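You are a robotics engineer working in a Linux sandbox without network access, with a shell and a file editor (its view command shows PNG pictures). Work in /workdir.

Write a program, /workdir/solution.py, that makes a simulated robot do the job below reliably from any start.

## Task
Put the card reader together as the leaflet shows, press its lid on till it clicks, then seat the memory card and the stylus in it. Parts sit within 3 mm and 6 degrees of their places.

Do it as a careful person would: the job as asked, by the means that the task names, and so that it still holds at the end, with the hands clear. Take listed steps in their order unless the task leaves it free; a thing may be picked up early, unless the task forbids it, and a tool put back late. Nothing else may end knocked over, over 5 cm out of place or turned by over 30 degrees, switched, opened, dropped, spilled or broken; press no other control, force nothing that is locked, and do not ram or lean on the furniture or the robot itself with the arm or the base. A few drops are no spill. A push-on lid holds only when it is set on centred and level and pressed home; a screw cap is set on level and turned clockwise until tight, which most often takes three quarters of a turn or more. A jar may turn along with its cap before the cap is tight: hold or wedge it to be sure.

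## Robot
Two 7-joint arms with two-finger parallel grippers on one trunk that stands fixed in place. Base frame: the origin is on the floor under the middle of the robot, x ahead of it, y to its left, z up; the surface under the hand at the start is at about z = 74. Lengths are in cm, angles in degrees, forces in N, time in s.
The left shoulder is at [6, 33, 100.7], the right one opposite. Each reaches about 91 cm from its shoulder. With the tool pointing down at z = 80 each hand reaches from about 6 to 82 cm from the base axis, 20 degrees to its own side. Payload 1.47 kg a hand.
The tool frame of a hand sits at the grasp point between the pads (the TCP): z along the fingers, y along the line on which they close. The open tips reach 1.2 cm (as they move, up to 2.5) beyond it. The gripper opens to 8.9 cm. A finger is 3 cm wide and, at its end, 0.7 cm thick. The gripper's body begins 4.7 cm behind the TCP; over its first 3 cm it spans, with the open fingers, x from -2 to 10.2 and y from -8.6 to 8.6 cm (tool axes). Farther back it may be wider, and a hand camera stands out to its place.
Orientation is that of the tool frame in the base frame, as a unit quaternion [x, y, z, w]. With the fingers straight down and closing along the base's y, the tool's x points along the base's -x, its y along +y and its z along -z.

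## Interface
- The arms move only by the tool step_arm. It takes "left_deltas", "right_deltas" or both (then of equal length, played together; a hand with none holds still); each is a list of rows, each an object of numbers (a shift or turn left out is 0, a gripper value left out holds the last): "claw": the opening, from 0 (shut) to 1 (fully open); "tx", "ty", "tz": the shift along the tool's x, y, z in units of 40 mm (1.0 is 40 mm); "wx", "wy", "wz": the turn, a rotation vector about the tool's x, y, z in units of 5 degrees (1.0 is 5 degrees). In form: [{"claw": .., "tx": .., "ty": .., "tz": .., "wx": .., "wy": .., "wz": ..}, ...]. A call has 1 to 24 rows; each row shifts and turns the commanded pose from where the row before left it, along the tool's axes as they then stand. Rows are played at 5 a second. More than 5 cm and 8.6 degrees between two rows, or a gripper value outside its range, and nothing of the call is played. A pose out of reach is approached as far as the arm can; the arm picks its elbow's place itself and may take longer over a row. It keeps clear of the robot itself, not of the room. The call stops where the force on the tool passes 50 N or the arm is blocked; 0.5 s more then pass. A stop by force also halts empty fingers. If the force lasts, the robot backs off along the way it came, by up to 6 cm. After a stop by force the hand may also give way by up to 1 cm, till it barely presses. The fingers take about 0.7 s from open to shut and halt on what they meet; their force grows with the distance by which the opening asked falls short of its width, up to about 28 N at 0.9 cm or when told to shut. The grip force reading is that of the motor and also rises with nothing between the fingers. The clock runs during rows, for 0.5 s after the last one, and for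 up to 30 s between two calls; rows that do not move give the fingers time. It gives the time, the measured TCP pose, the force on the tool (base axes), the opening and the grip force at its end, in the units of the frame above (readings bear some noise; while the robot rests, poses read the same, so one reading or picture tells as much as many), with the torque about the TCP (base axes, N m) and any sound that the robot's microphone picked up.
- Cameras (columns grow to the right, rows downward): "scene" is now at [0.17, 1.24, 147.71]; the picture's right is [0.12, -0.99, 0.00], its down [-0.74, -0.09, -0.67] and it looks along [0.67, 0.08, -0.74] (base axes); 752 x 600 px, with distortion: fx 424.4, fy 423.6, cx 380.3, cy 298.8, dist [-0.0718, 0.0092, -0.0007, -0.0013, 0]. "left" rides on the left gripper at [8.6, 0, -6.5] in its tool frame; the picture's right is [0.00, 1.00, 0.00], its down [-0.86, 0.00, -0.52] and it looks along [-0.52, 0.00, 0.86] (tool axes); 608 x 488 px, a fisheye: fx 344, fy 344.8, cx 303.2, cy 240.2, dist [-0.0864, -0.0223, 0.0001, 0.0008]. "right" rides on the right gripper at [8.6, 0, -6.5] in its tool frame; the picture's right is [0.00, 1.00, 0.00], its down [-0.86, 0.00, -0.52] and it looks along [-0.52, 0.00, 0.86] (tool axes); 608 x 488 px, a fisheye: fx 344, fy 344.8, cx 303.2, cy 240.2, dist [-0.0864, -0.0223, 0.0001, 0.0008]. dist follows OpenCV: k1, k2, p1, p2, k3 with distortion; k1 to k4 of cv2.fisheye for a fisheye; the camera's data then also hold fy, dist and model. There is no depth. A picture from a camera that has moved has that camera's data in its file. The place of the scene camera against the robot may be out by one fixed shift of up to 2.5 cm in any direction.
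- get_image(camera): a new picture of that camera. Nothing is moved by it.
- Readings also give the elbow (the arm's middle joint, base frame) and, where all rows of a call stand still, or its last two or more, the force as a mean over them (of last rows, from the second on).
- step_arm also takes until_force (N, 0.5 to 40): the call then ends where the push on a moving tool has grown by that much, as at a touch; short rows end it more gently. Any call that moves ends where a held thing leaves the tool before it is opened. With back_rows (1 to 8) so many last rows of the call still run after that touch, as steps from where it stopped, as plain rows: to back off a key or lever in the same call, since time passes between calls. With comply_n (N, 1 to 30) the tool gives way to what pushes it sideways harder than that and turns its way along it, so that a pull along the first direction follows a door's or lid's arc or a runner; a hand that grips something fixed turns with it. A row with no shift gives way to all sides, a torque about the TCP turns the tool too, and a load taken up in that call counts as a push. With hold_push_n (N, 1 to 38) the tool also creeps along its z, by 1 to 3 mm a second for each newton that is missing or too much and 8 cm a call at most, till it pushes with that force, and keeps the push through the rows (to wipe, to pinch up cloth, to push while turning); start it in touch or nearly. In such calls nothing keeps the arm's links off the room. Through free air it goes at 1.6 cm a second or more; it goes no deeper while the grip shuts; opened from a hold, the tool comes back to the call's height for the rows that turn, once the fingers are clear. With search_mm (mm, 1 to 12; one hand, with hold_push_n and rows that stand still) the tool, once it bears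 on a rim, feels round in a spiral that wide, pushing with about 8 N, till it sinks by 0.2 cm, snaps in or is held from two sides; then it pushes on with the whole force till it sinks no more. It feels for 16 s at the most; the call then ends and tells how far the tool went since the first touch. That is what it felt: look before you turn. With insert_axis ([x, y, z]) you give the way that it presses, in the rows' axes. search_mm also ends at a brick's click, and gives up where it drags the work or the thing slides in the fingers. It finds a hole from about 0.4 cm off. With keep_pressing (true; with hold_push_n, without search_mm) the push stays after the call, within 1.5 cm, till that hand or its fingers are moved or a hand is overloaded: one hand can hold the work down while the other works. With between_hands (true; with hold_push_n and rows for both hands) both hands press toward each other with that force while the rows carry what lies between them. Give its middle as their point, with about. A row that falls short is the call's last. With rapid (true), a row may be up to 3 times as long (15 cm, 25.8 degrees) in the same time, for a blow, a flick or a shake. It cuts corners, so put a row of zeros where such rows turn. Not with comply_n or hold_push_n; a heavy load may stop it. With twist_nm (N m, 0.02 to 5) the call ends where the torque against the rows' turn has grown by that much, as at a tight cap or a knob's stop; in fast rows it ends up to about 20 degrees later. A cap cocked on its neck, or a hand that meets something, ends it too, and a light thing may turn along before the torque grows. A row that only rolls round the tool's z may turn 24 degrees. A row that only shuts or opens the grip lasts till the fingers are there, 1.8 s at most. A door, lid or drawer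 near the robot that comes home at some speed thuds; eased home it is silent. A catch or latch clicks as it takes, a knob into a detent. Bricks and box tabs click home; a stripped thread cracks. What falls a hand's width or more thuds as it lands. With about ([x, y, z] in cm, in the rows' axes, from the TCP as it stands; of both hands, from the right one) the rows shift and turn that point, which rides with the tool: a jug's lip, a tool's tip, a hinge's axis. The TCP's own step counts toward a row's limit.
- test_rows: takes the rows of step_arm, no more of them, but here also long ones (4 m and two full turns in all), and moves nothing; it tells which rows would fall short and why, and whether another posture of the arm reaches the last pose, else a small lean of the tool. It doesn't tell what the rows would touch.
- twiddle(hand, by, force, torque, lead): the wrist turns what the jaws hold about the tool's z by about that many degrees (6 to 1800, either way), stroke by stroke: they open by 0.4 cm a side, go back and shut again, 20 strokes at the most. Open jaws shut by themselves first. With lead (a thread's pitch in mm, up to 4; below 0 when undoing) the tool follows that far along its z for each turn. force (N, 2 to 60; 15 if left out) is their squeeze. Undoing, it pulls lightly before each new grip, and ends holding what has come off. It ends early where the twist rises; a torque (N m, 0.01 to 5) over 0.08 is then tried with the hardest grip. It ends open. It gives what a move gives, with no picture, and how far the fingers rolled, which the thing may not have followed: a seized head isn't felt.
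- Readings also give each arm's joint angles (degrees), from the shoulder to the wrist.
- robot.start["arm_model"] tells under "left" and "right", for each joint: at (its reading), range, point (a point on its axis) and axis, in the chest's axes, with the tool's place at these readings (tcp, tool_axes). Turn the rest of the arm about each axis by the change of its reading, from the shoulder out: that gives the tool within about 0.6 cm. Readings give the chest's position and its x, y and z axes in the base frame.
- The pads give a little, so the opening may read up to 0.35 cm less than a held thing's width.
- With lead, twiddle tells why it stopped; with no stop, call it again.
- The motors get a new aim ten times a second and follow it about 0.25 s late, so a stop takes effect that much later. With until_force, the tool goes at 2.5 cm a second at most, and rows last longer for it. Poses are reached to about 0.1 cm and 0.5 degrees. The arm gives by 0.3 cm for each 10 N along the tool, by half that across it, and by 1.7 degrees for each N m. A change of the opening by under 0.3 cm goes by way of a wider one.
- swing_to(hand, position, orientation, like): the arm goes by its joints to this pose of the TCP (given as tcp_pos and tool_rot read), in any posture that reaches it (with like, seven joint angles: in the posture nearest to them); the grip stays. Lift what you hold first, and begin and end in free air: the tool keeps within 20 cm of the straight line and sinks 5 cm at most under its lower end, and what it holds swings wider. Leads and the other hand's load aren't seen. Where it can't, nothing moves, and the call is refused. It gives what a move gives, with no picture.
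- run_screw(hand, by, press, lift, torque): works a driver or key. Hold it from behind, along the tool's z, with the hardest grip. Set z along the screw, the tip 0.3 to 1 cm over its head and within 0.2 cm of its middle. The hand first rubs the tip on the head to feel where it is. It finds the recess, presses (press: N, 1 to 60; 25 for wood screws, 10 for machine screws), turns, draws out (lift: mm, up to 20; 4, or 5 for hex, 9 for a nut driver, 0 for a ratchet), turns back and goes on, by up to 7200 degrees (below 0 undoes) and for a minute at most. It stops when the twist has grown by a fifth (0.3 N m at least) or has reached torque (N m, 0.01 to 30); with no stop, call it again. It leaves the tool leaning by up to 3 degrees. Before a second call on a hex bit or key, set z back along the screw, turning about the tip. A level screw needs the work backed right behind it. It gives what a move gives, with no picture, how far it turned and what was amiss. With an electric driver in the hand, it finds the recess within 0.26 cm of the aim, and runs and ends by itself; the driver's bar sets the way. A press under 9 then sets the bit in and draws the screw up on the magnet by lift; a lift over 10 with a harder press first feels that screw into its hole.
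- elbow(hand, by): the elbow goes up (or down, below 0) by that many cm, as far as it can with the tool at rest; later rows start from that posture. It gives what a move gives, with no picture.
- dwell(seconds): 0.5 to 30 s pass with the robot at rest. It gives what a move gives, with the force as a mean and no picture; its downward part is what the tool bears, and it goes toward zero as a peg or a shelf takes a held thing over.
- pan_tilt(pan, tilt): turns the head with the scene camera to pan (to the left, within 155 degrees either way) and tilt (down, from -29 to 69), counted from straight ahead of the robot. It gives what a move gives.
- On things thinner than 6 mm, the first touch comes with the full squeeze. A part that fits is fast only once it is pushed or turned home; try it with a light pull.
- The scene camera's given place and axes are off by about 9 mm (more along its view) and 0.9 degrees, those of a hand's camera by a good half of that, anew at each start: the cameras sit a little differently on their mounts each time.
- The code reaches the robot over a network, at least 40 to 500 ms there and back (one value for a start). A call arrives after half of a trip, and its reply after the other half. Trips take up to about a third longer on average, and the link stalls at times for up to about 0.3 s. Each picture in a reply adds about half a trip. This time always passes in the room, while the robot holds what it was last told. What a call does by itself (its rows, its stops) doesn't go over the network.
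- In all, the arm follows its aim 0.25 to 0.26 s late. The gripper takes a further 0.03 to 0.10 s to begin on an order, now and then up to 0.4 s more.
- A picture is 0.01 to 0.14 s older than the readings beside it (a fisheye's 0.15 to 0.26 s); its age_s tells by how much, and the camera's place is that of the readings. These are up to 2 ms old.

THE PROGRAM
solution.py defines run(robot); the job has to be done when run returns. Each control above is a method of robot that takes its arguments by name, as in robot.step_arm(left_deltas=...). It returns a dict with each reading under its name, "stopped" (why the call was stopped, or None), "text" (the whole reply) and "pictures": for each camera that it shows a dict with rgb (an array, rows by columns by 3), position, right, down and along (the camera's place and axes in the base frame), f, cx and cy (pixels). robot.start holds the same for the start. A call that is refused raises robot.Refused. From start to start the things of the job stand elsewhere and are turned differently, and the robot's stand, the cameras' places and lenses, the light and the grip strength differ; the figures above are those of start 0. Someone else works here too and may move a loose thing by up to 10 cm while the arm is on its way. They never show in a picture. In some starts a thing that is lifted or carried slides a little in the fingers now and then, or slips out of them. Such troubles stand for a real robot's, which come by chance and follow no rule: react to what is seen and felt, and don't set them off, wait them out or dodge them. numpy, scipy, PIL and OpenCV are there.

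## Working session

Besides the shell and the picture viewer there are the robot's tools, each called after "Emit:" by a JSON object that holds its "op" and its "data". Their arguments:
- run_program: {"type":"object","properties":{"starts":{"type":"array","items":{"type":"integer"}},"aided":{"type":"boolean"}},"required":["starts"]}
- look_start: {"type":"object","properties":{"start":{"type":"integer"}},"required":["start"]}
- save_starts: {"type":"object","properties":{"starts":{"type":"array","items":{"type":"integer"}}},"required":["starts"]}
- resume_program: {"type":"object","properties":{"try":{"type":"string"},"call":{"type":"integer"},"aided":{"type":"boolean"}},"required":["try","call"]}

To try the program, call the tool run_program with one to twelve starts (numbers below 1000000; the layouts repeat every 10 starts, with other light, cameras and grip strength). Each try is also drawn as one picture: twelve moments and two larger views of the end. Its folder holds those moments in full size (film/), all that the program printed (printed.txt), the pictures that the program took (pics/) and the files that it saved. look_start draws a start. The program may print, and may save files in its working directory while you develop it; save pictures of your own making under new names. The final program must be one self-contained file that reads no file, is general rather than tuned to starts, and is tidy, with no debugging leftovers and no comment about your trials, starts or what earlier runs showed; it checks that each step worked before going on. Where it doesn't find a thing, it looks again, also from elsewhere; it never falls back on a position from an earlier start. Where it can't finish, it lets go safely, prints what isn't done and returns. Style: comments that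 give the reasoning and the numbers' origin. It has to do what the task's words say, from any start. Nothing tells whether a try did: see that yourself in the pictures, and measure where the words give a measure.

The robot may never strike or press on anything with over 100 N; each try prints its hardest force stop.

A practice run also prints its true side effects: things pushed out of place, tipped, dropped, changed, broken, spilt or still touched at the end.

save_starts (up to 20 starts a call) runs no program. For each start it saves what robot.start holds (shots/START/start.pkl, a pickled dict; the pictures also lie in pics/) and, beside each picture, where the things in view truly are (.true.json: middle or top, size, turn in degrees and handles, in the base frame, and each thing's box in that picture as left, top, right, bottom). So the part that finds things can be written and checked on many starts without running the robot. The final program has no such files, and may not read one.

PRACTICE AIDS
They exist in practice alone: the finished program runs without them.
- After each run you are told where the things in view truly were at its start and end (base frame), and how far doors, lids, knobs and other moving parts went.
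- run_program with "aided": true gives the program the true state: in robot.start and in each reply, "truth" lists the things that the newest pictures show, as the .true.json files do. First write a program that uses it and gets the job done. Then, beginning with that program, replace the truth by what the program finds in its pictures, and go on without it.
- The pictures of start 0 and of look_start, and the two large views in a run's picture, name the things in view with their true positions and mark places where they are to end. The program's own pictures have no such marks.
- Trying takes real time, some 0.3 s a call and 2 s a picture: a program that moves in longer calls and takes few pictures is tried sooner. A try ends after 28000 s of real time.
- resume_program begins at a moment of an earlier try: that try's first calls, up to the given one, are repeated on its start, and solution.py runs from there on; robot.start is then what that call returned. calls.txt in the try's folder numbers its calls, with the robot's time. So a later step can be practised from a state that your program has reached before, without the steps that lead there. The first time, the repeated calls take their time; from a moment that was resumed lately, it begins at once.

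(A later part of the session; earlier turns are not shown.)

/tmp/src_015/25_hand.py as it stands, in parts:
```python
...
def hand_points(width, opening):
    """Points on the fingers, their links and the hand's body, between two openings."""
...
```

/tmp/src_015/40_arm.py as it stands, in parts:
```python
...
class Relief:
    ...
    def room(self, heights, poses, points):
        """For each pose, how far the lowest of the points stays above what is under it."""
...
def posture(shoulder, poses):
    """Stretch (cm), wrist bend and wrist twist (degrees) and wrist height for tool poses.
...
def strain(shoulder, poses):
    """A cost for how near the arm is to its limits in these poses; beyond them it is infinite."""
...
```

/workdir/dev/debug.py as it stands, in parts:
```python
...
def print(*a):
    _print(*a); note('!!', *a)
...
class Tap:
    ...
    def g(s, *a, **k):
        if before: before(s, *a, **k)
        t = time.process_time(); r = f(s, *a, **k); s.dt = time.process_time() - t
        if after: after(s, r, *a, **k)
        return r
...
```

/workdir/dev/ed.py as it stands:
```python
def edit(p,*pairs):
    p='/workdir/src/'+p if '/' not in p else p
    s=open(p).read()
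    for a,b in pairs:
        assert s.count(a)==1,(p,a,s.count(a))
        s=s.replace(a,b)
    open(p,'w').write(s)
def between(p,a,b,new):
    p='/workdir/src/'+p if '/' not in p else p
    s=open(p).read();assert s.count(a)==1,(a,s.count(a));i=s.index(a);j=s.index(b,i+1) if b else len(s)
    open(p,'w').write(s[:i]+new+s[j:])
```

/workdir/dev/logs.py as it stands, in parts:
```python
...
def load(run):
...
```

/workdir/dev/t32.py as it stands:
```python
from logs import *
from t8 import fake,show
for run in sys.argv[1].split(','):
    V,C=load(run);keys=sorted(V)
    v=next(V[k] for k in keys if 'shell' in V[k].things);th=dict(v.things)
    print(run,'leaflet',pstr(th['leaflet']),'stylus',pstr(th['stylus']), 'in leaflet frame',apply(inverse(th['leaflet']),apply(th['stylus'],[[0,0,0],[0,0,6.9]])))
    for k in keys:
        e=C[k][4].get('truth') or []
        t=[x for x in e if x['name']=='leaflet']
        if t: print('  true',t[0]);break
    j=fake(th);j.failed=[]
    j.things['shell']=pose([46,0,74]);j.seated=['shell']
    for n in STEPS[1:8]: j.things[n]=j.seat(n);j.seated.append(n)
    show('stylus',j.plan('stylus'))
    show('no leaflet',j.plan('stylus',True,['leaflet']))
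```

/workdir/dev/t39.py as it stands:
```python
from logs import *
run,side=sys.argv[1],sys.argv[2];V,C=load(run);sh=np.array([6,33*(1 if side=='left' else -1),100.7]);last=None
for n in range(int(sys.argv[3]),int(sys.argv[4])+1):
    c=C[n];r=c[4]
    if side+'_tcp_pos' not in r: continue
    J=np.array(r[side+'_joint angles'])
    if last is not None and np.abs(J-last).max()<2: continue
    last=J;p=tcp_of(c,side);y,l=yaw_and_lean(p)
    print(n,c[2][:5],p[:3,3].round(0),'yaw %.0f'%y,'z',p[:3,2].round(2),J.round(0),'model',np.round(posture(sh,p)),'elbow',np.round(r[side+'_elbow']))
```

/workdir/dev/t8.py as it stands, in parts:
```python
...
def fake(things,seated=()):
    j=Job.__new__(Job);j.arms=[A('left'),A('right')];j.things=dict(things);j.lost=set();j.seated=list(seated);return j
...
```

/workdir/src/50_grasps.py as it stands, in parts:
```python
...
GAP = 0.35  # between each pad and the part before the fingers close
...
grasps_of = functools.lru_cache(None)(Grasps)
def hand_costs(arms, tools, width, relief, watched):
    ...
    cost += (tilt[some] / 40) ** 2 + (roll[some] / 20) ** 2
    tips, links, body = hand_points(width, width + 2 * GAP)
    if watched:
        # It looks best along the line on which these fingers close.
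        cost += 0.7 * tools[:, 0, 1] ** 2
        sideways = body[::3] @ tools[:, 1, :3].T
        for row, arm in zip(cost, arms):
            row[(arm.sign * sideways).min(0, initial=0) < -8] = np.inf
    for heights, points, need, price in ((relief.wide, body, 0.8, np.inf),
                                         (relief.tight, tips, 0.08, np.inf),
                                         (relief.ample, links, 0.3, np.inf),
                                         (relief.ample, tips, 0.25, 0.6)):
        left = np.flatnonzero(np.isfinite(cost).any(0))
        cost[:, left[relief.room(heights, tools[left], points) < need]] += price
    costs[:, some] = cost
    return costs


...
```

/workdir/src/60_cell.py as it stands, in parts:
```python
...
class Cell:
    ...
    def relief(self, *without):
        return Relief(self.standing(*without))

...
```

View /tmp/a.png

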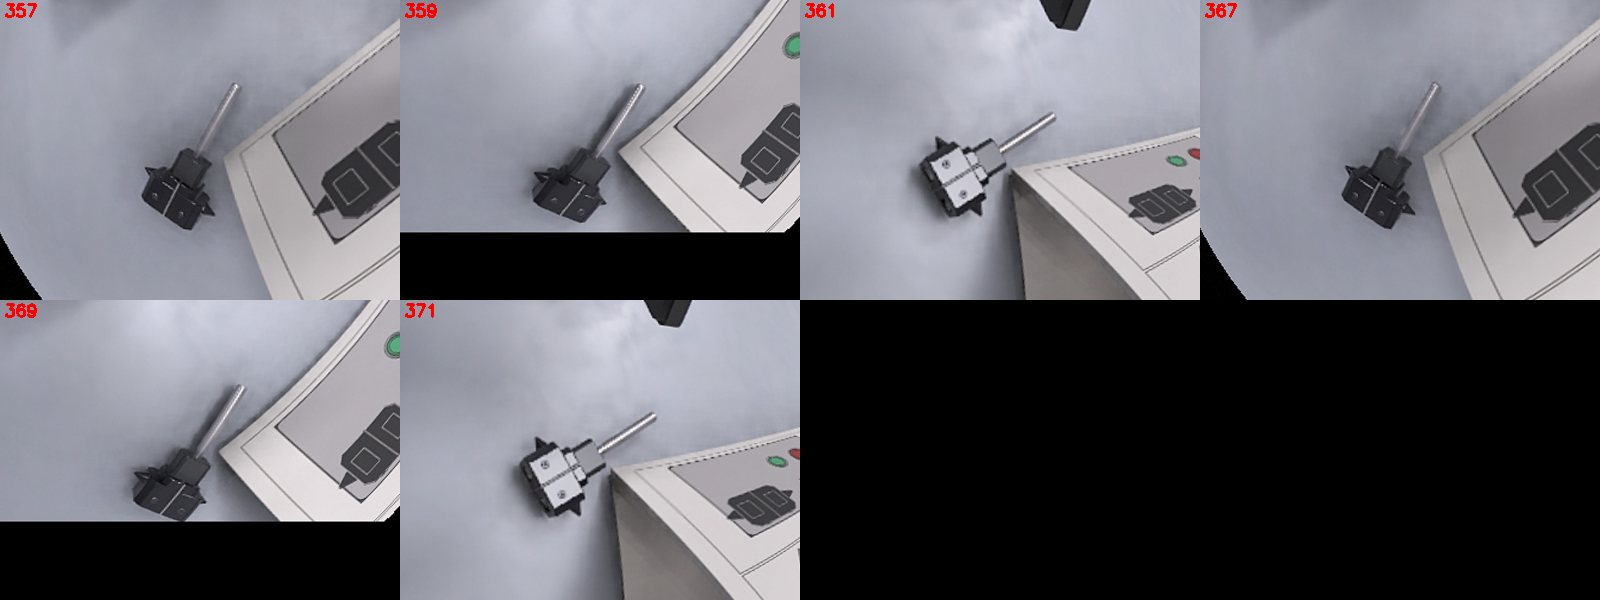

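```bash
cd /workdir && cat > dev/t40.py <<'E'
from logs import *
from t8 import fake,show
run='016_start7'
V,C=load(run);keys=sorted(V)
th=dict(V[keys[-1]].things)
j=fake(th);j.failed=[]
rel=j.relief('stylus');g=grasps_of('stylus');p=th['stylus']
tools=p@g.poses;arm=j.arms[1]
tilt = np.degrees(np.arccos(np.clip(-tools[:, 2, 2], -1, 1)))
roll = np.degrees(np.arcsin(np.clip(np.abs(tools[:, 2, 1]), 0, 1)))
st=strain(arm.shoulder,tools);S=posture(arm.shoulder,tools)
for w in np.unique(g.widths):
    ok=np.flatnonzero((g.widths==w)&(tilt<80)&(roll<30)&(S[0]<64.6)&(S[1]>10))
    tips,links,body=hand_points(w,w+2*GAP)
    rows=[]
    for i in ok:
        t=tools[i:i+1]
        r=[rel.room(h,t,pts)[0] for h,pts in((rel.wide,body),(rel.ample,body),(rel.tight,tips),(rel.ample,links),(rel.bare,links))]
        rows.append((min(r[0]-.8,r[2]-.08,r[3]-.3),i,r))
    rows.sort(key=lambda x:-x[0])
    print('w',w,len(ok))
    for m,i,r in rows[:8]: print('  ',round(m,2),'tilt %.0f'%tilt[i],np.round(r,2),np.round([s[i] for s in S]),'x',tools[i,:3,0].round(2),'gc %.1f'%g.costs[i])
E
OMP_NUM_THREADS=1 python dev/t40.py
```

```text
w 1.37 0
w 2.05 0
w 2.75 0
w 6.9 364
   0.7 tilt 45 [2.09 3.2  0.78 3.7  3.7 ] [61. 17. 88. 94.] x [0.62 0.33 0.71] gc 5.0
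   0.65 tilt 45 [2.03 3.15 0.73 3.64 3.64] [61. 17. 88. 94.] x [0.62 0.33 0.71] gc 4.3
   0.55 tilt 45 [1.93 3.05 0.63 3.54 3.54] [61. 17. 87. 94.] x [0.62 0.33 0.71] gc 3.7
   0.42 tilt 45 [1.81 1.81 0.5  3.41 3.41] [61. 17. 89. 94.] x [0.62 0.33 0.71] gc 4.9
   0.42 tilt 45 [1.81 2.92 0.5  3.41 3.41] [61. 17. 87. 94.] x [0.62 0.33 0.71] gc 3.1
   0.36 tilt 45 [1.75 1.75 0.44 3.36 3.36] [61. 17. 89. 94.] x [0.62 0.33 0.71] gc 3.9
   0.29 tilt 45 [1.68 2.79 0.37 3.29 3.29] [61. 17. 87. 94.] x [0.62 0.33 0.71] gc 2.9
   0.27 tilt 45 [1.65 1.65 0.35 3.26 3.26] [61. 17. 89. 94.] x [0.62 0.33 0.71] gc 3.1
```

```bash
cd /workdir && cat >> dev/t40.py <<'E'
print()
w=6.9;tips,links,body=hand_points(w,w+2*GAP)
ok=np.flatnonzero((g.widths==w)&(tilt<40)&(S[0]<64.6))
rows=[]
for i in ok:
    t=tools[i:i+1]
    r=[rel.room(h,t,pts)[0] for h,pts in((rel.wide,body),(rel.ample,body),(rel.tight,tips),(rel.ample,links),(rel.bare,links))]
    if r[2]>.08: rows.append((g.costs[i],i,r))
rows.sort(key=lambda x:x[0])
for m,i,r in rows[:40]: print('  ',round(m,2),'tilt %.0f'%tilt[i],np.round(r,2),np.round([s[i] for s in S],1),'x',tools[i,:3,0].round(2),'gc %.1f'%g.costs[i])
E
OMP_NUM_THREADS=1 python dev/t40.py | tail -42; grep -n "plan stylus" -A12 runs/011_start7/notes.txt | cut -c1-200 | head -50
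```

```text
w 6.9 364
   0.7 tilt 45 [2.09 3.2  0.78 3.7  3.7 ] [61. 17. 88. 94.] x [0.62 0.33 0.71] gc 5.0
   0.65 tilt 45 [2.03 3.15 0.73 3.64 3.64] [61. 17. 88. 94.] x [0.62 0.33 0.71] gc 4.3
   0.55 tilt 45 [1.93 3.05 0.63 3.54 3.54] [61. 17. 87. 94.] x [0.62 0.33 0.71] gc 3.7
   0.42 tilt 45 [1.81 1.81 0.5  3.41 3.41] [61. 17. 89. 94.] x [0.62 0.33 0.71] gc 4.9
   0.42 tilt 45 [1.81 2.92 0.5  3.41 3.41] [61. 17. 87. 94.] x [0.62 0.33 0.71] gc 3.1
   0.36 tilt 45 [1.75 1.75 0.44 3.36 3.36] [61. 17. 89. 94.] x [0.62 0.33 0.71] gc 3.9
   0.29 tilt 45 [1.68 2.79 0.37 3.29 3.29] [61. 17. 87. 94.] x [0.62 0.33 0.71] gc 2.9
   0.27 tilt 45 [1.65 1.65 0.35 3.26 3.26] [61. 17. 89. 94.] x [0.62 0.33 0.71] gc 3.1

   2.42 tilt 30 [-1.57 -0.47  0.14  3.63  3.63] [62.4 31.7 40.7 95.1] x [0.76 0.41 0.5 ] gc 2.4
   2.42 tilt 30 [-2.37  1.54  0.14  3.63  3.63] [  62.4   31.7 -139.3   95.1] x [-0.76 -0.41 -0.5 ] gc 2.4
   2.51 tilt 30 [-0.51  0.58  0.1   3.58  3.58] [62.1 30.7 41.6 95.1] x [0.76 0.41 0.5 ] gc 2.5
   2.51 tilt 30 [-3.51  1.49  0.1   3.58  3.58] [  62.1   30.7 -138.4   95.1] x [-0.76 -0.41 -0.5 ] gc 2.5
   2.6 tilt 30 [-0.31  0.78  0.3   3.78  3.78] [62.3 31.6 40.8 95.2] x [0.76 0.41 0.5 ] gc 2.6
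   2.6 tilt 30 [-3.31  1.69  0.3   3.78  3.78] [  62.3   31.6 -139.2   95.2] x [-0.76 -0.41 -0.5 ] gc 2.6
   2.91 tilt 30 [-1.37 -0.27  0.34  3.83  3.83] [62.7 32.6 39.8 95.2] x [0.76 0.41 0.5 ] gc 2.9
   2.91 tilt 30 [-2.17  1.74  0.34  3.83  3.83] [  62.7   32.6 -140.2   95.2] x [-0.76 -0.41 -0.5 ] gc 2.9
   3.05 tilt 30 [-0.36  0.74  0.25  3.74  3.74] [62.  30.6 41.7 95.2] x [0.76 0.41 0.5 ] gc 3.1
   3.05 tilt 30 [-3.35  1.65  0.25  3.74  3.74] [  62.    30.6 -138.3   95.2] x [-0.76 -0.41 -0.5 ] gc 3.1
   3.06 tilt 30 [-1.21 -0.11  0.49  3.98  3.98] [62.6 32.5 40.  95.4] x [0.76 0.41 0.5 ] gc 3.1
   3.06 tilt 30 [-2.02  1.89  0.49  3.98  3.98] [  62.6   32.5 -140.    95.4] x [-0.76 -0.41 -0.5 ] gc 3.1
   3.09 tilt 30 [-0.16  0.94  0.45  3.94  3.94] [62.2 31.5 40.9 95.4] x [0.76 0.41 0.5 ] gc 3.1
   3.09 tilt 30 [-3.15  1.85  0.45  3.94  3.94] [  62.2   31.5 -139.1   95.4] x [-0.76 -0.41 -0.5 ] gc 3.1
   3.66 tilt 30 [-1.05  0.04  0.65  4.14  4.14] [62.5 32.4 40.1 95.6] x [0.76 0.41 0.5 ] gc 3.7
   3.66 tilt 30 [-1.86  2.05  0.65  4.14  4.14] [  62.5   32.4 -139.9   95.6] x [-0.76 -0.41 -0.5 ] gc 3.7
   3.88 tilt 30 [0.66 1.76 0.17 3.66 3.66] [61.6 29.7 42.6 95.2] x [0.76 0.41 0.5 ] gc 3.9
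   3.88 tilt 30 [-3.43  1.37  0.17  3.66  3.66] [  61.6   29.7 -137.4   95.2] x [-0.76 -0.41 -0.5 ] gc 3.9
   3.92 tilt 30 [-0.24  0.86  0.37  3.86  3.86] [61.9 30.6 41.8 95.4] x [0.76 0.41 0.5 ] gc 3.9
   3.92 tilt 30 [-3.23  1.77  0.37  3.86  3.86] [  61.9   30.6 -138.2   95.4] x [-0.76 -0.41 -0.5 ] gc 3.9
   3.96 tilt 30 [-0.04  1.06  0.57  4.06  4.06] [62.2 31.4 41.  95.5] x [0.76 0.41 0.5 ] gc 4.0
   3.96 tilt 30 [-3.03  1.97  0.57  4.06  4.06] [  62.2   31.4 -139.    95.5] x [-0.76 -0.41 -0.5 ] gc 4.0
   4.49 tilt 30 [-0.93  0.16  0.77  4.26  4.26] [62.5 32.3 40.2 95.7] x [0.76 0.41 0.5 ] gc 4.5
   4.49 tilt 30 [-1.74  2.17  0.77  4.26  4.26] [  62.5   32.3 -139.8   95.7] x [-0.76 -0.41 -0.5 ] gc 4.5
   4.75 tilt 30 [0.73 1.82 0.24 3.73 3.73] [61.6 29.7 42.7 95.3] x [0.76 0.41 0.5 ] gc 4.7
   4.75 tilt 30 [-3.36  1.44  0.24  3.73  3.73] [  61.6   29.7 -137.3   95.3] x [-0.76 -0.41 -0.5 ] gc 4.7
   4.79 tilt 30 [-0.17  0.93  0.44  3.93  3.93] [61.9 30.5 41.9 95.4] x [0.76 0.41 0.5 ] gc 4.8
   4.79 tilt 30 [-3.16  1.84  0.44  3.93  3.93] [  61.9   30.5 -138.1   95.4] x [-0.76 -0.41 -0.5 ] gc 4.8
   4.83 tilt 30 [0.03 1.13 0.64 4.13 4.13] [62.1 31.4 41.1 95.6] x [0.76 0.41 0.5 ] gc 4.8
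   4.83 tilt 30 [-2.96  2.04  0.64  4.13  4.13] [  62.1   31.4 -138.9   95.6] x [-0.76 -0.41 -0.5 ] gc 4.8
   5.21 tilt 30 [-0.86  0.23  0.84  4.33  4.33] [62.4 32.3 40.3 95.8] x [0.76 0.41 0.5 ] gc 5.2
   5.21 tilt 30 [-1.67  2.24  0.84  4.33  4.33] [  62.4   32.3 -139.7   95.8] x [-0.76 -0.41 -0.5 ] gc 5.2
141:[254] plan stylus ('right', 'w6.90', 'cost 13.7', '', 'tilt 30->30', 'goal [ 50.99 -15.27  75.  ] y-60.0 t90.0') cpu 11
142-[263] picked stylus [ 83.96 -21.41  75.01] y28.4 t90.0 w 6.90 vs plan mm[0.  0.6 0. ] deg[-0.  0. -0.]
143-[267]     elbow right [71.4, 22.6, -40.1, 131.9, -27.2, 35.9, 116.2]
144-[267]    TEXT ['right hand out of reach, approached as far as the arm can: row 1']
145-[268]   fit set_down stylus 0.71/261
146-[269]    stop {'until_force': 3.0} [ 48.08 -16.87  76.59] F [-0.4, 0.1, 0.1] w 6.9 stopped in row 10 (right hand): touch
147-[273] set down; goal [ 50.99 -15.27  75.  ] y-60.0 t90.0 lost set()
148-[273] == advance stylus lost set() t 701
149:[273] plan stylus ('left', 'w2.75', 'cost 7.2', 'final', 'tilt 45->45', 'goal [48.67  1.26 74.26] y-0.1 t0.0') cpu 5
150-[275]     swing_to right [-25.4, 0.1, -6.5, 115.8, -0.1, 64.2, -89.9]
151-[282] picked stylus [ 51.14 -15.13  75.01] y-59.7 t90.0 w 2.82 vs plan mm[-0.   0.6  0. ] deg[ 0.  0. -0.]
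152-[283]  beside [ 3.36 -1.01 -5.12] cpu 0.3
153-[286]     elbow left [-39.4, 20.5, 57.0, 135.0, 53.6, 33.1, 58.2]
154-[286]    TEXT ['left hand out of reach, approached as far as the arm can: row 1']
155-[287]  watcher [ 10.53 -12.88  10.72] tool y [ 1. -0. -0.] twist 58 -59
156-[289]   fit sight stylus 0.70/361 lid 0.86/794
157-[289]  sight held mm[ 0.6  1.3 -1.9] deg[-0.   0.  -0.1] reader mm[1.6 0.5 0. ] deg[-0. -0.  0.] home [48.67  3.29 82.39]
158-[291]     elbow left [-23.2, 18.8, 48.8, 129.5, 57.9, 32.5, 63.0]
159-[291]    TEXT ['left hand out of reach, approached as far as the arm can: row 1']
160-[293]    stop {'until_force': 3.0} [48.64  3.38 82.46] F [-0.6, -0.6, 0.0] w 2.82 stopped in row 12 (left hand): touch
161-[293]  inserted at [48.64  3.38 82.46]
```

```bash
cd /workdir/dev && python - <<'E'
from ed import *
edit('50_grasps.py',("""    for heights, points, need, price in ((relief.wide, body, 0.8, np.inf),
                                         (relief.tight, tips, 0.08, np.inf),
                                         (relief.ample, links, 0.3, np.inf),
""","""    for heights, points, need, price in ((relief.ample, body, 0.8, np.inf),
                                         (relief.tight, tips, 0.08, np.inf),
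                                         (relief.ample, links, 0.3, np.inf),
                                         (relief.wide, body, 0.8, 4.0),
"""))
E
cd /workdir; export OMP_NUM_THREADS=1; python dev/t32.py 016_start7; grep -n "fell short\|did not arrive" runs/016_start13/notes.txt | head -30 | cut -c1-150
```

```text
016_start7 leaflet [83.677 -3.148 74.   ] yaw -82.58 tilt 0.00 stylus [ 84.088 -21.36   75.007] yaw 27.16 tilt 90.00 in leaflet frame [[18.113 -1.943  1.007]
 [24.607  0.388  1.007]]
  true {'name': 'leaflet', 'centre': [93.2, -1.8, 87.3], 'size': [42.0, 19.3, 26.5], 'yaw': -83.0, 'tilt': 0, 'foot_top_z': [74.0, 100.5]}
   stylus ('right', 'w6.90', 'cost 18.1', '', 'tilt 30->30', 'grasp', array([-0.16,  1.87,  3.45]), 'tool x,y at goal', array([ 0.8, -0.4]), array([-0.5, -0.9]))
   no leaflet ('right', 'w6.90', 'cost 13.7', '', 'tilt 30->30', 'grasp', array([-0.07,  1.71,  3.45]), 'tool x,y at goal', array([ 0.4, -0.8]), array([-0.9, -0.5]))
29:[80] !! battery: the left arm did not arrive: stopped in row 7 (left hand): the held thing left the tool; the commanded pose is now the measured on
98:[245] !! lid: the left arm did not arrive: stopped in row 8 (left hand): the held thing left the tool; the commanded pose is now the measured one
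124:[308] !! card: the left arm did not arrive: injected: the held thing left the tool
152:[364] !! card: the left arm did not arrive: injected: the held thing left the tool
165:[374] !! card: the left arm did not arrive: fell short
178:[384] !! card: the left arm did not arrive: fell short
191:[394] !! card: the left arm did not arrive: fell short
204:[404] !! card: the left arm did not arrive: fell short
217:[414] !! card: the left arm did not arrive: fell short
230:[424] !! card: the left arm did not arrive: fell short
242:[434] !! card: the left arm did not arrive: fell short
254:[444] !! card: the left arm did not arrive: fell short
266:[454] !! card: the left arm did not arrive: fell short
```

```bash
cd /workdir; grep -v '^\[2[0-9]\]    ' runs/016_start13/notes.txt | cut -c1-200 | awk '/advance card/{f=1} f' | head -120
```

```text
[291] == advance card lost set() t 693
[291] plan card  ('left', 'w0.21', 'cost 4.1', 'final', 'tilt 1->0', 'goal [43.45 -6.12 74.92] y0.8 t0.0') cpu 2
[303] picked card [67.04  1.41 74.44] y-90.1 t0.4 w 0.22 vs plan mm[-0.   0.  -0.4] deg[0. 0. 0.]
[304]  beside [-3.07  4.96 -0.58] cpu 0.4
[308] !! INJECTED card at [52.23 -0.45 81.56] from reader [7.16 6.85 7.57] w 0.0
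[308] !! card: the left arm did not arrive: injected: the held thing left the tool
[312] == advance card lost {'card'} t 738
[312] search card
[316]     swing_to left [-32.8, -3.0, 3.8, 119.3, 0.4, 63.6, -87.1]
[320]   found [54.15 -0.04 74.1 ] y96.9 t90.0 [52.56 -0.23 74.1 ] TRUE [52.5, -0.2, 74.1] y97.0 t90 cpu 10
[320] == advance card lost set() t 749
[320] plan card  ('right', 'w2.40', 'cost 24.5', '', 'tilt 0->0', 'goal [48.39  9.2  74.11] y60.0 t90.0') cpu 10
[330]    stop {'until_force': 3.0} [52.43 -0.09 76.5 ] F [0.4, 0.2, 1.2] w 3.08 stopped in row 8 (right hand): touch
[332] !! card: the fingers missed the card
[336] == advance card lost {'card'} t 798
[336] search card
[338]     swing_to right [-23.2, -2.9, -5.5, 119.1, -0.1, 63.8, -86.7]
[345]   found [54.2   0.59 74.11] y-83.4 t90.0 [52.61  0.41 74.11] TRUE [52.5, 0.5, 74.1] y-84.0 t90 cpu 9
[345] == advance card lost set() t 816
[345] plan card  ('left', 'w2.40', 'cost 15.2', 'final', 'tilt 45->45', 'goal [43.43 -6.15 76.22] y1.0 t0.0') cpu 10
[348]     elbow left [-94.1, -22.6, 141.6, 131.2, -78.2, 24.2, 130.8]
[348]    TEXT ['left hand out of reach, approached as far as the arm can: row 1']
[351]     elbow left [-113.1, -28.8, 160.9, 116.4, -72.3, 29.5, 121.5]
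[351]    TEXT ['left hand out of reach, approached as far as the arm can: row 1']
[354]     elbow left [-123.7, -21.3, 167.7, 126.2, -85.9, 29.7, 129.3]
[354]    TEXT ['left hand out of reach, approached as far as the arm can: row 1']
[357]     elbow left [-117.0, -25.3, 158.7, 124.1, -85.8, 25.1, 130.7]
[357]    TEXT ['left hand out of reach, approached as far as the arm can: row 1']
[359]    stop {'until_force': 3.0} [50.68  0.36 76.79] F [-0.2, 0.5, 0.8] w 3.07 stopped in row 8 (left hand): touch
[360] picked card [54.14  0.53 74.11] y-83.6 t90.0 w 2.41 vs plan mm[0. 2. 0.] deg[0. 0. 0.]
[361]  beside [ 3.11  1.08 -3.93] cpu 0.3
[362]    TEXT ['left hand out of reach, approached as far as the arm can: row 14 (row 14: joint 7 at its end (1 is at the shoulder); short by 0.1 cm and 3.0 degrees)']
[364] !! INJECTED card at [46.87  1.1  80.1 ] from reader [1.82 8.42 6.11] w 0.0
[364] !! card: the left arm did not arrive: injected: the held thing left the tool
[366]    TEXT ['left hand out of reach, approached as far as the arm can: row 5 (row 5: joint 7 at its end (1 is at the shoulder); short by 0.5 cm and 1.0 degrees)']
[368] == advance card lost {'card'} t 880
[368] search card
[369]    TEXT ['left hand out of reach, approached as far as the arm can: row 2 (row 2: joint 7 at its end (1 is at the shoulder); short by 0.6 cm and 6.0 degrees)']
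[370]     elbow left [-146.5, -20.8, 168.4, 129.5, -88.7, -18.6, 174.2]
[370]    TEXT ['left hand out of reach, approached as far as the arm can: row 1']
[371]    TEXT ['left hand out of reach, approached as far as the arm can: row 2 (row 2: joint 7 at its end (1 is at the shoulder); short by 0.7 cm and 6.0 degrees)']
[372]     elbow left [-146.5, -20.8, 168.4, 129.5, -88.7, -18.6, 174.2]
[372]    TEXT ['left hand out of reach, approached as far as the arm can: row 1']
[373]    TEXT ['left hand out of reach, approached as far as the arm can: row 2 (row 2: joint 7 at its end (1 is at the shoulder); short by 0.7 cm and 6.0 degrees)']
[374]     elbow left [-146.0, -20.9, 168.1, 128.8, -90.9, -18.2, 176.5]
[374]    TEXT ['left hand out of reach, approached as far as the arm can: row 1']
[374] !! card: the left arm did not arrive: fell short
[376]    TEXT ['left hand out of reach, approached as far as the arm can: row 6 (row 6: joint 7 at its end (1 is at the shoulder); short by 0.7 cm and 2.0 degrees)']
[378] == advance card lost {'card'} t 891
[378] search card
[379]    TEXT ['left hand out of reach, approached as far as the arm can: row 2 (row 2: joint 7 at its end (1 is at the shoulder); short by 0.5 cm and 6.0 degrees)']
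[380]     elbow left [-146.8, -17.6, 169.0, 130.4, -91.0, -17.3, 176.1]
[380]    TEXT ['left hand out of reach, approached as far as the arm can: row 1']
[381]    TEXT ['left hand out of reach, approached as far as the arm can: row 2 (row 2: joint 7 at its end (1 is at the shoulder); short by 0.5 cm and 6.0 degrees)']
[382]     elbow left [-146.8, -17.6, 169.0, 130.7, -90.3, -17.3, 175.4]
[382]    TEXT ['left hand out of reach, approached as far as the arm can: row 1']
[383]    TEXT ['left hand out of reach, approached as far as the arm can: row 2 (row 2: joint 7 at its end (1 is at the shoulder); short by 0.5 cm and 6.0 degrees)']
[384]     elbow left [-146.4, -17.5, 168.8, 130.6, -90.9, -16.8, 176.5]
[384]    TEXT ['left hand out of reach, approached as far as the arm can: row 1']
[384] !! card: the left arm did not arrive: fell short
[386]    TEXT ['left hand out of reach, approached as far as the arm can: row 3 (row 3: joint 7 at its end (1 is at the shoulder); short by 0.6 cm and 1.0 degrees)']
[388] == advance card lost {'card'} t 901
[388] search card
[389]    TEXT ['left hand out of reach, approached as far as the arm can: row 2 (row 2: joint 7 at its end (1 is at the shoulder); short by 0.4 cm and 6.0 degrees)']
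[390]     elbow left [-145.8, -16.4, 168.3, 131.2, -91.0, -16.6, 176.5]
[390]    TEXT ['left hand out of reach, approached as far as the arm can: row 1']
[391]    TEXT ['left hand out of reach, approached as far as the arm can: row 2 (row 2: joint 7 at its end (1 is at the shoulder); short by 0.4 cm and 6.0 degrees)']
[392]     elbow left [-145.8, -16.5, 168.3, 131.3, -90.5, -16.6, 176.0]
[392]    TEXT ['left hand out of reach, approached as far as the arm can: row 1']
[393]    TEXT ['left hand out of reach, approached as far as the arm can: row 2 (row 2: joint 7 at its end (1 is at the shoulder); short by 0.4 cm and 6.0 degrees)']
[394]     elbow left [-145.3, -16.3, 168.1, 131.4, -90.5, -15.8, 176.5]
[394]    TEXT ['left hand out of reach, approached as far as the arm can: row 1']
[394] !! card: the left arm did not arrive: fell short
[396]    TEXT ['left hand out of reach, approached as far as the arm can: row 3 (row 3: joint 7 at its end (1 is at the shoulder); short by 0.6 cm and 1.0 degrees)']
[398] == advance card lost {'card'} t 911
[398] search card
[399]    TEXT ['left hand out of reach, approached as far as the arm can: row 2 (row 2: joint 7 at its end (1 is at the shoulder); short by 0.4 cm and 6.0 degrees)']
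[400]     elbow left [-144.8, -15.4, 167.6, 131.7, -90.5, -15.6, 176.4]
[400]    TEXT ['left hand out of reach, approached as far as the arm can: row 1']
[401]    TEXT ['left hand out of reach, approached as far as the arm can: row 2 (row 2: joint 7 at its end (1 is at the shoulder); short by 0.4 cm and 6.0 degrees)']
[402]     elbow left [-147.9, -15.2, 170.9, 132.0, -90.3, -14.9, 175.7]
[402]    TEXT ['left hand out of reach, approached as far as the arm can: row 1']
[403]    TEXT ['left hand out of reach, approached as far as the arm can: row 2 (row 2: joint 7 at its end (1 is at the shoulder); short by 0.4 cm and 6.0 degrees)']
[404]     elbow left [-147.4, -15.2, 170.6, 131.8, -91.0, -14.4, 176.5]
[404]    TEXT ['left hand out of reach, approached as far as the arm can: row 1']
[404] !! card: the left arm did not arrive: fell short
[406]    TEXT ['left hand out of reach, approached as far as the arm can: row 3 (row 3: joint 7 at its end (1 is at the shoulder); short by 0.6 cm and 1.0 degrees)']
[408] == advance card lost {'card'} t 921
[408] search card
[409]    TEXT ['left hand out of reach, approached as far as the arm can: row 2 (row 2: joint 7 at its end (1 is at the shoulder); short by 0.4 cm and 6.0 degrees)']
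[410]     elbow left [-147.0, -13.9, 170.0, 132.9, -89.4, -14.7, 174.8]
[410]    TEXT ['left hand out of reach, approached as far as the arm can: row 1']
[411]    TEXT ['left hand out of reach, approached as far as the arm can: row 2 (row 2: joint 7 at its end (1 is at the shoulder); short by 0.4 cm and 6.0 degrees)']
[412]     elbow left [-146.6, -13.8, 170.0, 132.9, -89.8, -13.8, 175.7]
[412]    TEXT ['left hand out of reach, approached as far as the arm can: row 1']
[413]    TEXT ['left hand out of reach, approached as far as the arm can: row 2 (row 2: joint 3, 7 at its end (1 is at the shoulder); short by 0.4 cm and 6.0 degrees)']
[414]     elbow left [-146.5, -14.0, 169.9, 132.9, -89.7, -13.8, 175.6]
[414]    TEXT ['left hand out of reach, approached as far as the arm can: row 1']
[414] !! card: the left arm did not arrive: fell short
[416]    TEXT ['left hand out of reach, approached as far as the arm can: row 4 (row 4: joint 7 at its end (1 is at the shoulder); short by 0.6 cm and 1.0 degrees)']
[418] == advance card lost {'card'} t 932
[418] search card
[419]    TEXT ['left hand out of reach, approached as far as the arm can: row 2 (row 2: joint 7 at its end (1 is at the shoulder); short by 0.4 cm and 6.0 degrees)']
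[420]     elbow left [-145.9, -12.5, 169.2, 133.4, -90.7, -13.7, 176.5]
[420]    TEXT ['left hand out of reach, approached as far as the arm can: row 1']
[421]    TEXT ['left hand out of reach, approached as far as the arm can: row 2 (row 2: joint 7 at its end (1 is at the shoulder); short by 0.4 cm and 6.0 degrees)']
[422]     elbow left [-146.0, -12.6, 169.2, 133.6, -90.1, -13.8, 175.7]
[422]    TEXT ['left hand out of reach, approached as far as the arm can: row 1']
[423]    TEXT ['left hand out of reach, approached as far as the arm can: row 2 (row 2: joint 3, 7 at its end (1 is at the shoulder); short by 0.4 cm and 6.0 degrees)']
[424]     elbow left [-149.2, -12.5, 172.9, 133.4, -91.2, -12.5, 176.5]
[424]    TEXT ['left hand out of reach, approached as far as the arm can: row 1']
[424] !! card: the left arm did not arrive: fell short
[428] == advance card lost {'card'} t 942
[428] search card
[429]    TEXT ['left hand out of reach, approached as far as the arm can: row 2 (row 2: joint 3, 7 at its end (1 is at the shoulder); short by 0.5 cm and 7.0 degrees)']
[430]     elbow left [-148.2, -11.3, 172.1, 134.0, -90.8, -12.3, 176.2]
[430]    TEXT ['left hand out of reach, approached as far as the arm can: row 1']
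[431]    TEXT ['left hand out of reach, approached as far as the arm can: row 2 (row 2: joint 3, 7 at its end (1 is at the shoulder); short by 0.4 cm and 6.0 degrees)']
[432]     elbow left [-148.2, -11.3, 172.1, 134.0, -90.8, -12.3, 176.2]
[432]    TEXT ['left hand out of reach, approached as far as the arm can: row 1']
```

```bash
cd /workdir; export OMP_NUM_THREADS=1; python dev/t39.py 016_start13 left 336 372; python - <<'E'
import pickle
d=pickle.load(open('/workdir/shots/20/start.pkl','rb'))
import pprint;pprint.pprint(d['arm_model'],width=200)
E
ls dev/m*.py; head -50 dev/m8.py
```

```text
336 step_ [46. 55. 97.] yaw 122 z [ 0. -0. -1.] [-33.  -3.   4. 119.   0.  64. -87.] model [ 43.  64. -87. 122.] elbow [  9.  34. 130.]
339 step_ [55. 11. 85.] yaw 90 z [-0.   -0.32 -0.95] [ -6.  20.  25. 117.  16.  40. -84.] model [ 45.  43. -91. 109.] elbow [ 20.  32. 127.]
341 step_ [46. 58. 97.] yaw 122 z [-0.  0. -1.] [-31.  -0.  -1. 116.  -0.  64. -90.] model [ 45.  64. -90. 122.] elbow [ 11.  35. 130.]
347 step_ [45. -0. 80.] yaw -174 z [ 0.7   0.08 -0.71] [-59. -52. 116. 138.  27.   3.  53.] model [ 39.  36. 133. 102.] elbow [ -3.  10. 117.]
348 elbow [45. -0. 80.] yaw -174 z [ 0.7   0.08 -0.71] [-94. -23. 142. 131. -78.  24. 131.] model [ 39.  36. 133. 102.] elbow [ 10.  18. 126.]
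350 step_ [50. -6. 81.] yaw -174 z [ 0.7   0.08 -0.71] [-101.  -32.  147.  117.  -65.   24.  118.] model [ 45.  37. 124. 101.] elbow [ 12.  15. 123.]
351 elbow [50. -6. 81.] yaw -174 z [ 0.7   0.08 -0.71] [-113.  -29.  161.  116.  -72.   30.  122.] model [ 45.  37. 124. 101.] elbow [ 15.  17. 124.]
353 step_ [49.  0. 81.] yaw -174 z [ 0.7   0.08 -0.71] [-105.  -24.  148.  126.  -80.   23.  128.] model [ 41.  34. 129. 102.] elbow [ 13.  18. 126.]
354 elbow [49.  0. 81.] yaw -174 z [ 0.7   0.08 -0.71] [-124.  -21.  168.  126.  -86.   30.  129.] model [ 40.  34. 130. 102.] elbow [ 15.  21. 126.]
356 step_ [50.  0. 80.] yaw -174 z [ 0.7   0.08 -0.71] [-117.  -25.  159.  124.  -86.   25.  131.] model [ 41.  33. 131. 101.] elbow [ 15.  19. 125.]
358 step_ [51.  0. 77.] yaw -174 z [ 0.7   0.08 -0.71] [-110.  -31.  151.  122.  -87.   20.  136.] model [ 42.  33. 135.  98.] elbow [ 15.  16. 123.]
362 step_ [47.  1. 80.] yaw -123 z [ 0.32 -0.42 -0.85] [-143.  -24.  164.  128.  -89.  -21.  176.] model [34.  7. 52. 99.] elbow [ 20.  24. 125.]
366 step_ [47.  1. 82.] yaw -123 z [ 0.34 -0.43 -0.84] [-143.  -21.  164.  129.  -89.  -20.  175.] model [33.  7. 61. 99.] elbow [ 19.  25. 126.]
369 step_ [47.  1. 82.] yaw -123 z [ 0.35 -0.42 -0.84] [-146.  -21.  168.  129.  -89.  -19.  174.] model [33.  8. 65. 99.] elbow [ 19.  25. 126.]
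{'left': {'at': [110.19, -49.51, -81.86, 101.8, -48.88, 88.4, -145.51],
          'axis': [[0.0, 0.0, -1.0], [0.9386, -0.3451, 0.0], [-0.2625, -0.7138, -0.6493], [0.3548, 0.5544, -0.7528], [-0.8247, 0.5649, 0.0273], [0.5651, 0.825, 0.0003], [-0.0007, 0.0001, 1.0]],
          'point': [[6.0, 33.0, 0.0], [6.0, 33.0, 0.0], [13.69, 53.91, 19.03], [18.4, 51.67, 19.59], [50.06, 37.06, 23.75], [50.06, 37.06, 23.75], [56.34, 32.76, 14.06]],
          'range': [[-175.0, 175.0], [-116.0, 118.0], [-175.0, 175.0], [-3.0, 181.0], [-175.0, 175.0], [-95.0, 178.0], [-175.0, 175.0]],
          'slides': [False, False, False, False, False, False, False],
          'tcp': [56.35, 32.76, -0.92],
          'tool_axes': [[-1.0, -0.0015, -0.0007], [-0.0015, 1.0, -0.0001], [0.0007, -0.0001, -1.0]]},
 'right': {'at': [82.15, -25.61, -49.1, 120.1, -19.52, 78.03, -139.82],
           'axis': [[0.0, 0.0, 1.0], [-0.9906, 0.1366, 0.0], [-0.0591, -0.4282, 0.9018], [-0.5555, 0.7646, 0.3267], [0.7472, 0.6314, -0.2074], [-0.6455, 0.7638, -0.0001], [0.0001, -0.0001, -1.0]],
           'point': [[6.0, -33.0, 0.0], [6.0, -33.0, 0.0], [4.27, -45.55, 26.42], [8.62, -43.02, 27.91], [37.04, -22.39, 27.95], [37.04, -22.39, 27.95], [42.85, -17.48, 18.25]],
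           'range': [[-175.0, 175.0], [-116.0, 118.0], [-175.0, 175.0], [-3.0, 181.0], [-175.0, 175.0], [-95.0, 178.0], [-175.0, 175.0]],
           'slides': [False, False, False, False, False, False, False],
           'tcp': [42.85, -17.49, 3.27],
           'tool_axes': [[-1.0, -0.0004, -0.0001], [-0.0004, 1.0, -0.0001], [0.0001, -0.0001, -1.0]]}}
dev/m1.py
dev/m2.py
dev/m3.py
dev/m4.py
dev/m5.py
dev/m6.py
dev/m7.py
dev/m8.py
dev/mk006.py
from tools import *
L=pickle.load(open('runs/004_start6/log.pkl','rb'))
m=Mount();m.error=pickle.load(open('dev/m6right.pkl','rb'))
VV=lambda n,k:[View(pic(L[n+'_%d'%i]),m) for i in range(k)]
V=VV('sty',9);VC=VV('card',4);VS=VV('stand',3)
R=rz(-81.2)@rx(90);p=pose(np.array([57.85,-17.38,75.05])-R@[0,0,3.45],R)
# plane: u = stylus z, v = stylus x, normal = stylus y (up)
F=p@pose(rot=np.array([[0,0,1],[1,0,0],[0,1,0]]).T)
a=ortho(V[3],F,0,7.6,4.4,70,.5,(3.5,0),.5);b=ortho(V[3],F,1.05,3.6,4.4,70,.5,(5.5,0),.5)
c=ortho(V[1],p,6.9,4.4,3,70,.5,(0,0),.5)
G=p@pose(rot=np.array([[0,0,1],[0,1,0],[-1,0,0]]).T)
d=ortho(V[4],G,1.35,4,3,70,.5,(5.5,0),.5)
S=pose([67,-29.5,74],rz(-90))
e=ortho(VS[0],S@pose(rot=rx(90)),1.1,11,6,40,.8,(0,2.5));f=ortho(VS[2],S@pose(rot=rz(-90)@rx(90)),2.7,6,6,40,.8,(0,2.5))
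g=ortho(VS[1],S,0.2,11,5,40,.8);h=ortho(VS[1],S,5,7,5,40,.8);i=ortho(VC[2],pose([59,-23.5,74],rz(-90)),.9,15,4,40,.8)
L5=pickle.load(open('runs/004_start6/log.pkl','rb'));ml=Mount();ml.error=pickle.load(open('dev/m6left.pkl','rb'))
j=ortho(View(pic(L5['board_0']),ml),pose([59,14,74],rz(-90)),.2,12,6,40,.8);k=ortho(View(pic(L5['bat_0']),ml),pose([59,14,74],rz(-90)),.2,12,6,40,.8)
def row(l,W=1420):
    H=max(x.shape[0] for x in l);r=np.hstack([np.pad(x,((0,H-x.shape[0]),(0,4),(0,0))) for x in l]);return np.pad(r,((0,4),(0,W-r.shape[1]),(0,0)))
cv2.imwrite('v/b.png',np.vstack([row([a,b,c,d]),row([e,f,g,h]),row([j,k])]))
```

```bash
cd /workdir; for r in runs/011_* runs/014_* runs/015_* runs/016_*; do echo $r $(grep -c "short by" $r/notes.txt) $(grep -c " elbow " $r/notes.txt); done; cat > dev/t41.py <<'E'
from logs import *
import glob
for d in sorted(glob.glob('/workdir/runs/01[1456]_*')):
    run=d.split('/')[-1]
    try: V,C=load(run)
    except Exception as e: continue
    for side in('left','right'):
        J=np.array([c[4][side+'_joint angles'] for n,c in C.items() if side+'_joint angles' in c[4] and n>30])
        print(run,side,'j1',J[:,0].min().round(),J[:,0].max().round(),'j2',J[:,1].min().round(),J[:,1].max().round(),'j3',J[:,2].min().round(),J[:,2].max().round(),'j5',J[:,4].min().round(),J[:,4].max().round(),'j6',J[:,5].min().round(),'j7',J[:,6].min().round(),J[:,6].max().round())
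E
OMP_NUM_THREADS=1 python dev/t41.py
```

```text
runs/011_start0 0 4
runs/011_start3 0 1
runs/011_start7 0 5
runs/014_start1 0 2
runs/014_start2 0 0
runs/014_start4 0 7
runs/014_start5 0 1
runs/014_start6 0 1
runs/014_start8 0 9
runs/015_start0 0 9
runs/015_start3 0 3
runs/015_start4 0 2
runs/015_start5 0 0
runs/015_start7 0 6
runs/015_start9 0 7
runs/016_start11 0 0
runs/016_start12 0 2
runs/016_start13 35 34
runs/016_start16 0 0
runs/016_start18 0 15
runs/016_start7 0 1
011_start0 left j1 -46.0 39.0 j2 -23.0 73.0 j3 -58.0 58.0 j5 -32.0 77.0 j6 34.0 j7 -130.0 96.0
011_start0 right j1 -43.0 62.0 j2 -18.0 61.0 j3 -21.0 46.0 j5 -33.0 53.0 j6 32.0 j7 -128.0 138.0
011_start3 left j1 -32.0 90.0 j2 -0.0 59.0 j3 -56.0 35.0 j5 -24.0 37.0 j6 33.0 j7 -144.0 130.0
011_start3 right j1 -14.0 33.0 j2 -18.0 48.0 j3 -30.0 6.0 j5 -3.0 50.0 j6 39.0 j7 -90.0 74.0
011_start7 left j1 -67.0 67.0 j2 -27.0 64.0 j3 -84.0 80.0 j5 -79.0 58.0 j6 26.0 j7 -105.0 131.0
011_start7 right j1 -32.0 80.0 j2 -40.0 68.0 j3 -81.0 37.0 j5 -41.0 28.0 j6 23.0 j7 -141.0 117.0
014_start1 left j1 -62.0 54.0 j2 -16.0 61.0 j3 -65.0 74.0 j5 -66.0 88.0 j6 12.0 j7 -149.0 160.0
014_start1 right j1 -47.0 45.0 j2 -18.0 60.0 j3 -27.0 49.0 j5 -29.0 45.0 j6 33.0 j7 -112.0 126.0
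014_start2 left j1 -30.0 53.0 j2 -20.0 67.0 j3 -61.0 48.0 j5 -53.0 67.0 j6 27.0 j7 -122.0 146.0
014_start2 right j1 -34.0 42.0 j2 -18.0 67.0 j3 -42.0 52.0 j5 -43.0 60.0 j6 24.0 j7 -145.0 127.0
014_start4 left j1 -137.0 49.0 j2 -50.0 66.0 j3 -23.0 173.0 j5 -55.0 86.0 j6 12.0 j7 -123.0 145.0
014_start4 right j1 -64.0 48.0 j2 -10.0 59.0 j3 -50.0 54.0 j5 -25.0 44.0 j6 30.0 j7 -107.0 123.0
014_start5 left j1 -29.0 87.0 j2 -45.0 59.0 j3 -87.0 38.0 j5 -45.0 74.0 j6 29.0 j7 -124.0 138.0
014_start5 right j1 -47.0 58.0 j2 -30.0 69.0 j3 -77.0 48.0 j5 -44.0 53.0 j6 14.0 j7 -141.0 142.0
014_start6 left j1 -63.0 42.0 j2 -27.0 56.0 j3 -12.0 80.0 j5 -83.0 61.0 j6 18.0 j7 -128.0 153.0
014_start6 right j1 -31.0 52.0 j2 -15.0 45.0 j3 -50.0 28.0 j5 -22.0 42.0 j6 34.0 j7 -122.0 92.0
014_start8 left j1 -140.0 31.0 j2 -88.0 80.0 j3 -4.0 174.0 j5 -82.0 56.0 j6 28.0 j7 -156.0 135.0
014_start8 right j1 -30.0 56.0 j2 -18.0 69.0 j3 -86.0 38.0 j5 -80.0 62.0 j6 27.0 j7 -90.0 126.0
015_start0 left j1 -176.0 15.0 j2 -63.0 68.0 j3 -22.0 172.0 j5 -40.0 61.0 j6 27.0 j7 -116.0 146.0
015_start0 right j1 -55.0 71.0 j2 -16.0 60.0 j3 -50.0 49.0 j5 -50.0 57.0 j6 32.0 j7 -117.0 155.0
015_start3 left j1 -117.0 69.0 j2 -34.0 58.0 j3 -83.0 94.0 j5 -53.0 58.0 j6 32.0 j7 -133.0 122.0
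015_start3 right j1 -30.0 99.0 j2 -18.0 61.0 j3 -37.0 27.0 j5 -37.0 46.0 j6 31.0 j7 -120.0 127.0
015_start4 left j1 -78.0 33.0 j2 -17.0 69.0 j3 -16.0 64.0 j5 -77.0 65.0 j6 21.0 j7 -128.0 147.0
015_start4 right j1 -67.0 64.0 j2 -3.0 69.0 j3 -36.0 58.0 j5 -22.0 40.0 j6 30.0 j7 -117.0 134.0
015_start5 left j1 -30.0 72.0 j2 -33.0 57.0 j3 -83.0 44.0 j5 -34.0 67.0 j6 1.0 j7 -130.0 136.0
015_start5 right j1 -59.0 48.0 j2 -21.0 64.0 j3 -80.0 52.0 j5 -37.0 60.0 j6 26.0 j7 -121.0 122.0
015_start7 left j1 -115.0 44.0 j2 -53.0 67.0 j3 -40.0 169.0 j5 -64.0 58.0 j6 34.0 j7 -139.0 165.0
015_start7 right j1 -53.0 67.0 j2 -3.0 56.0 j3 -41.0 61.0 j5 -44.0 50.0 j6 30.0 j7 -129.0 144.0
015_start9 left j1 -128.0 124.0 j2 -53.0 64.0 j3 -86.0 162.0 j5 -65.0 90.0 j6 16.0 j7 -155.0 146.0
015_start9 right j1 -30.0 42.0 j2 -23.0 60.0 j3 -69.0 41.0 j5 -57.0 54.0 j6 29.0 j7 -126.0 111.0
016_start11 left j1 -66.0 37.0 j2 -6.0 60.0 j3 -30.0 62.0 j5 -92.0 80.0 j6 36.0 j7 -146.0 153.0
016_start11 right j1 -29.0 80.0 j2 -14.0 63.0 j3 -47.0 31.0 j5 -33.0 52.0 j6 24.0 j7 -128.0 144.0
016_start12 left j1 -56.0 78.0 j2 -33.0 63.0 j3 -82.0 74.0 j5 -74.0 54.0 j6 14.0 j7 -130.0 152.0
016_start12 right j1 -32.0 65.0 j2 -21.0 62.0 j3 -23.0 62.0 j5 -52.0 61.0 j6 12.0 j7 -127.0 128.0
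016_start13 left j1 -151.0 59.0 j2 -52.0 63.0 j3 -10.0 176.0 j5 -91.0 54.0 j6 -21.0 j7 -144.0 176.0
016_start13 right j1 -31.0 103.0 j2 -22.0 67.0 j3 -42.0 31.0 j5 -40.0 59.0 j6 28.0 j7 -110.0 127.0
016_start16 left j1 -30.0 75.0 j2 -12.0 60.0 j3 -71.0 41.0 j5 -86.0 52.0 j6 29.0 j7 -127.0 153.0
016_start16 right j1 -39.0 60.0 j2 -24.0 59.0 j3 -52.0 40.0 j5 -78.0 53.0 j6 23.0 j7 -129.0 155.0
016_start18 left j1 -152.0 52.0 j2 -73.0 60.0 j3 -56.0 165.0 j5 -105.0 107.0 j6 17.0 j7 -142.0 139.0
016_start18 right j1 -37.0 40.0 j2 -16.0 65.0 j3 -19.0 38.0 j5 -39.0 62.0 j6 29.0 j7 -128.0 94.0
016_start7 left j1 -37.0 45.0 j2 -25.0 65.0 j3 -44.0 45.0 j5 -56.0 55.0 j6 40.0 j7 -116.0 138.0
016_start7 right j1 -42.0 71.0 j2 -18.0 77.0 j3 -45.0 28.0 j5 -26.0 59.0 j6 24.0 j7 -114.0 156.0
```

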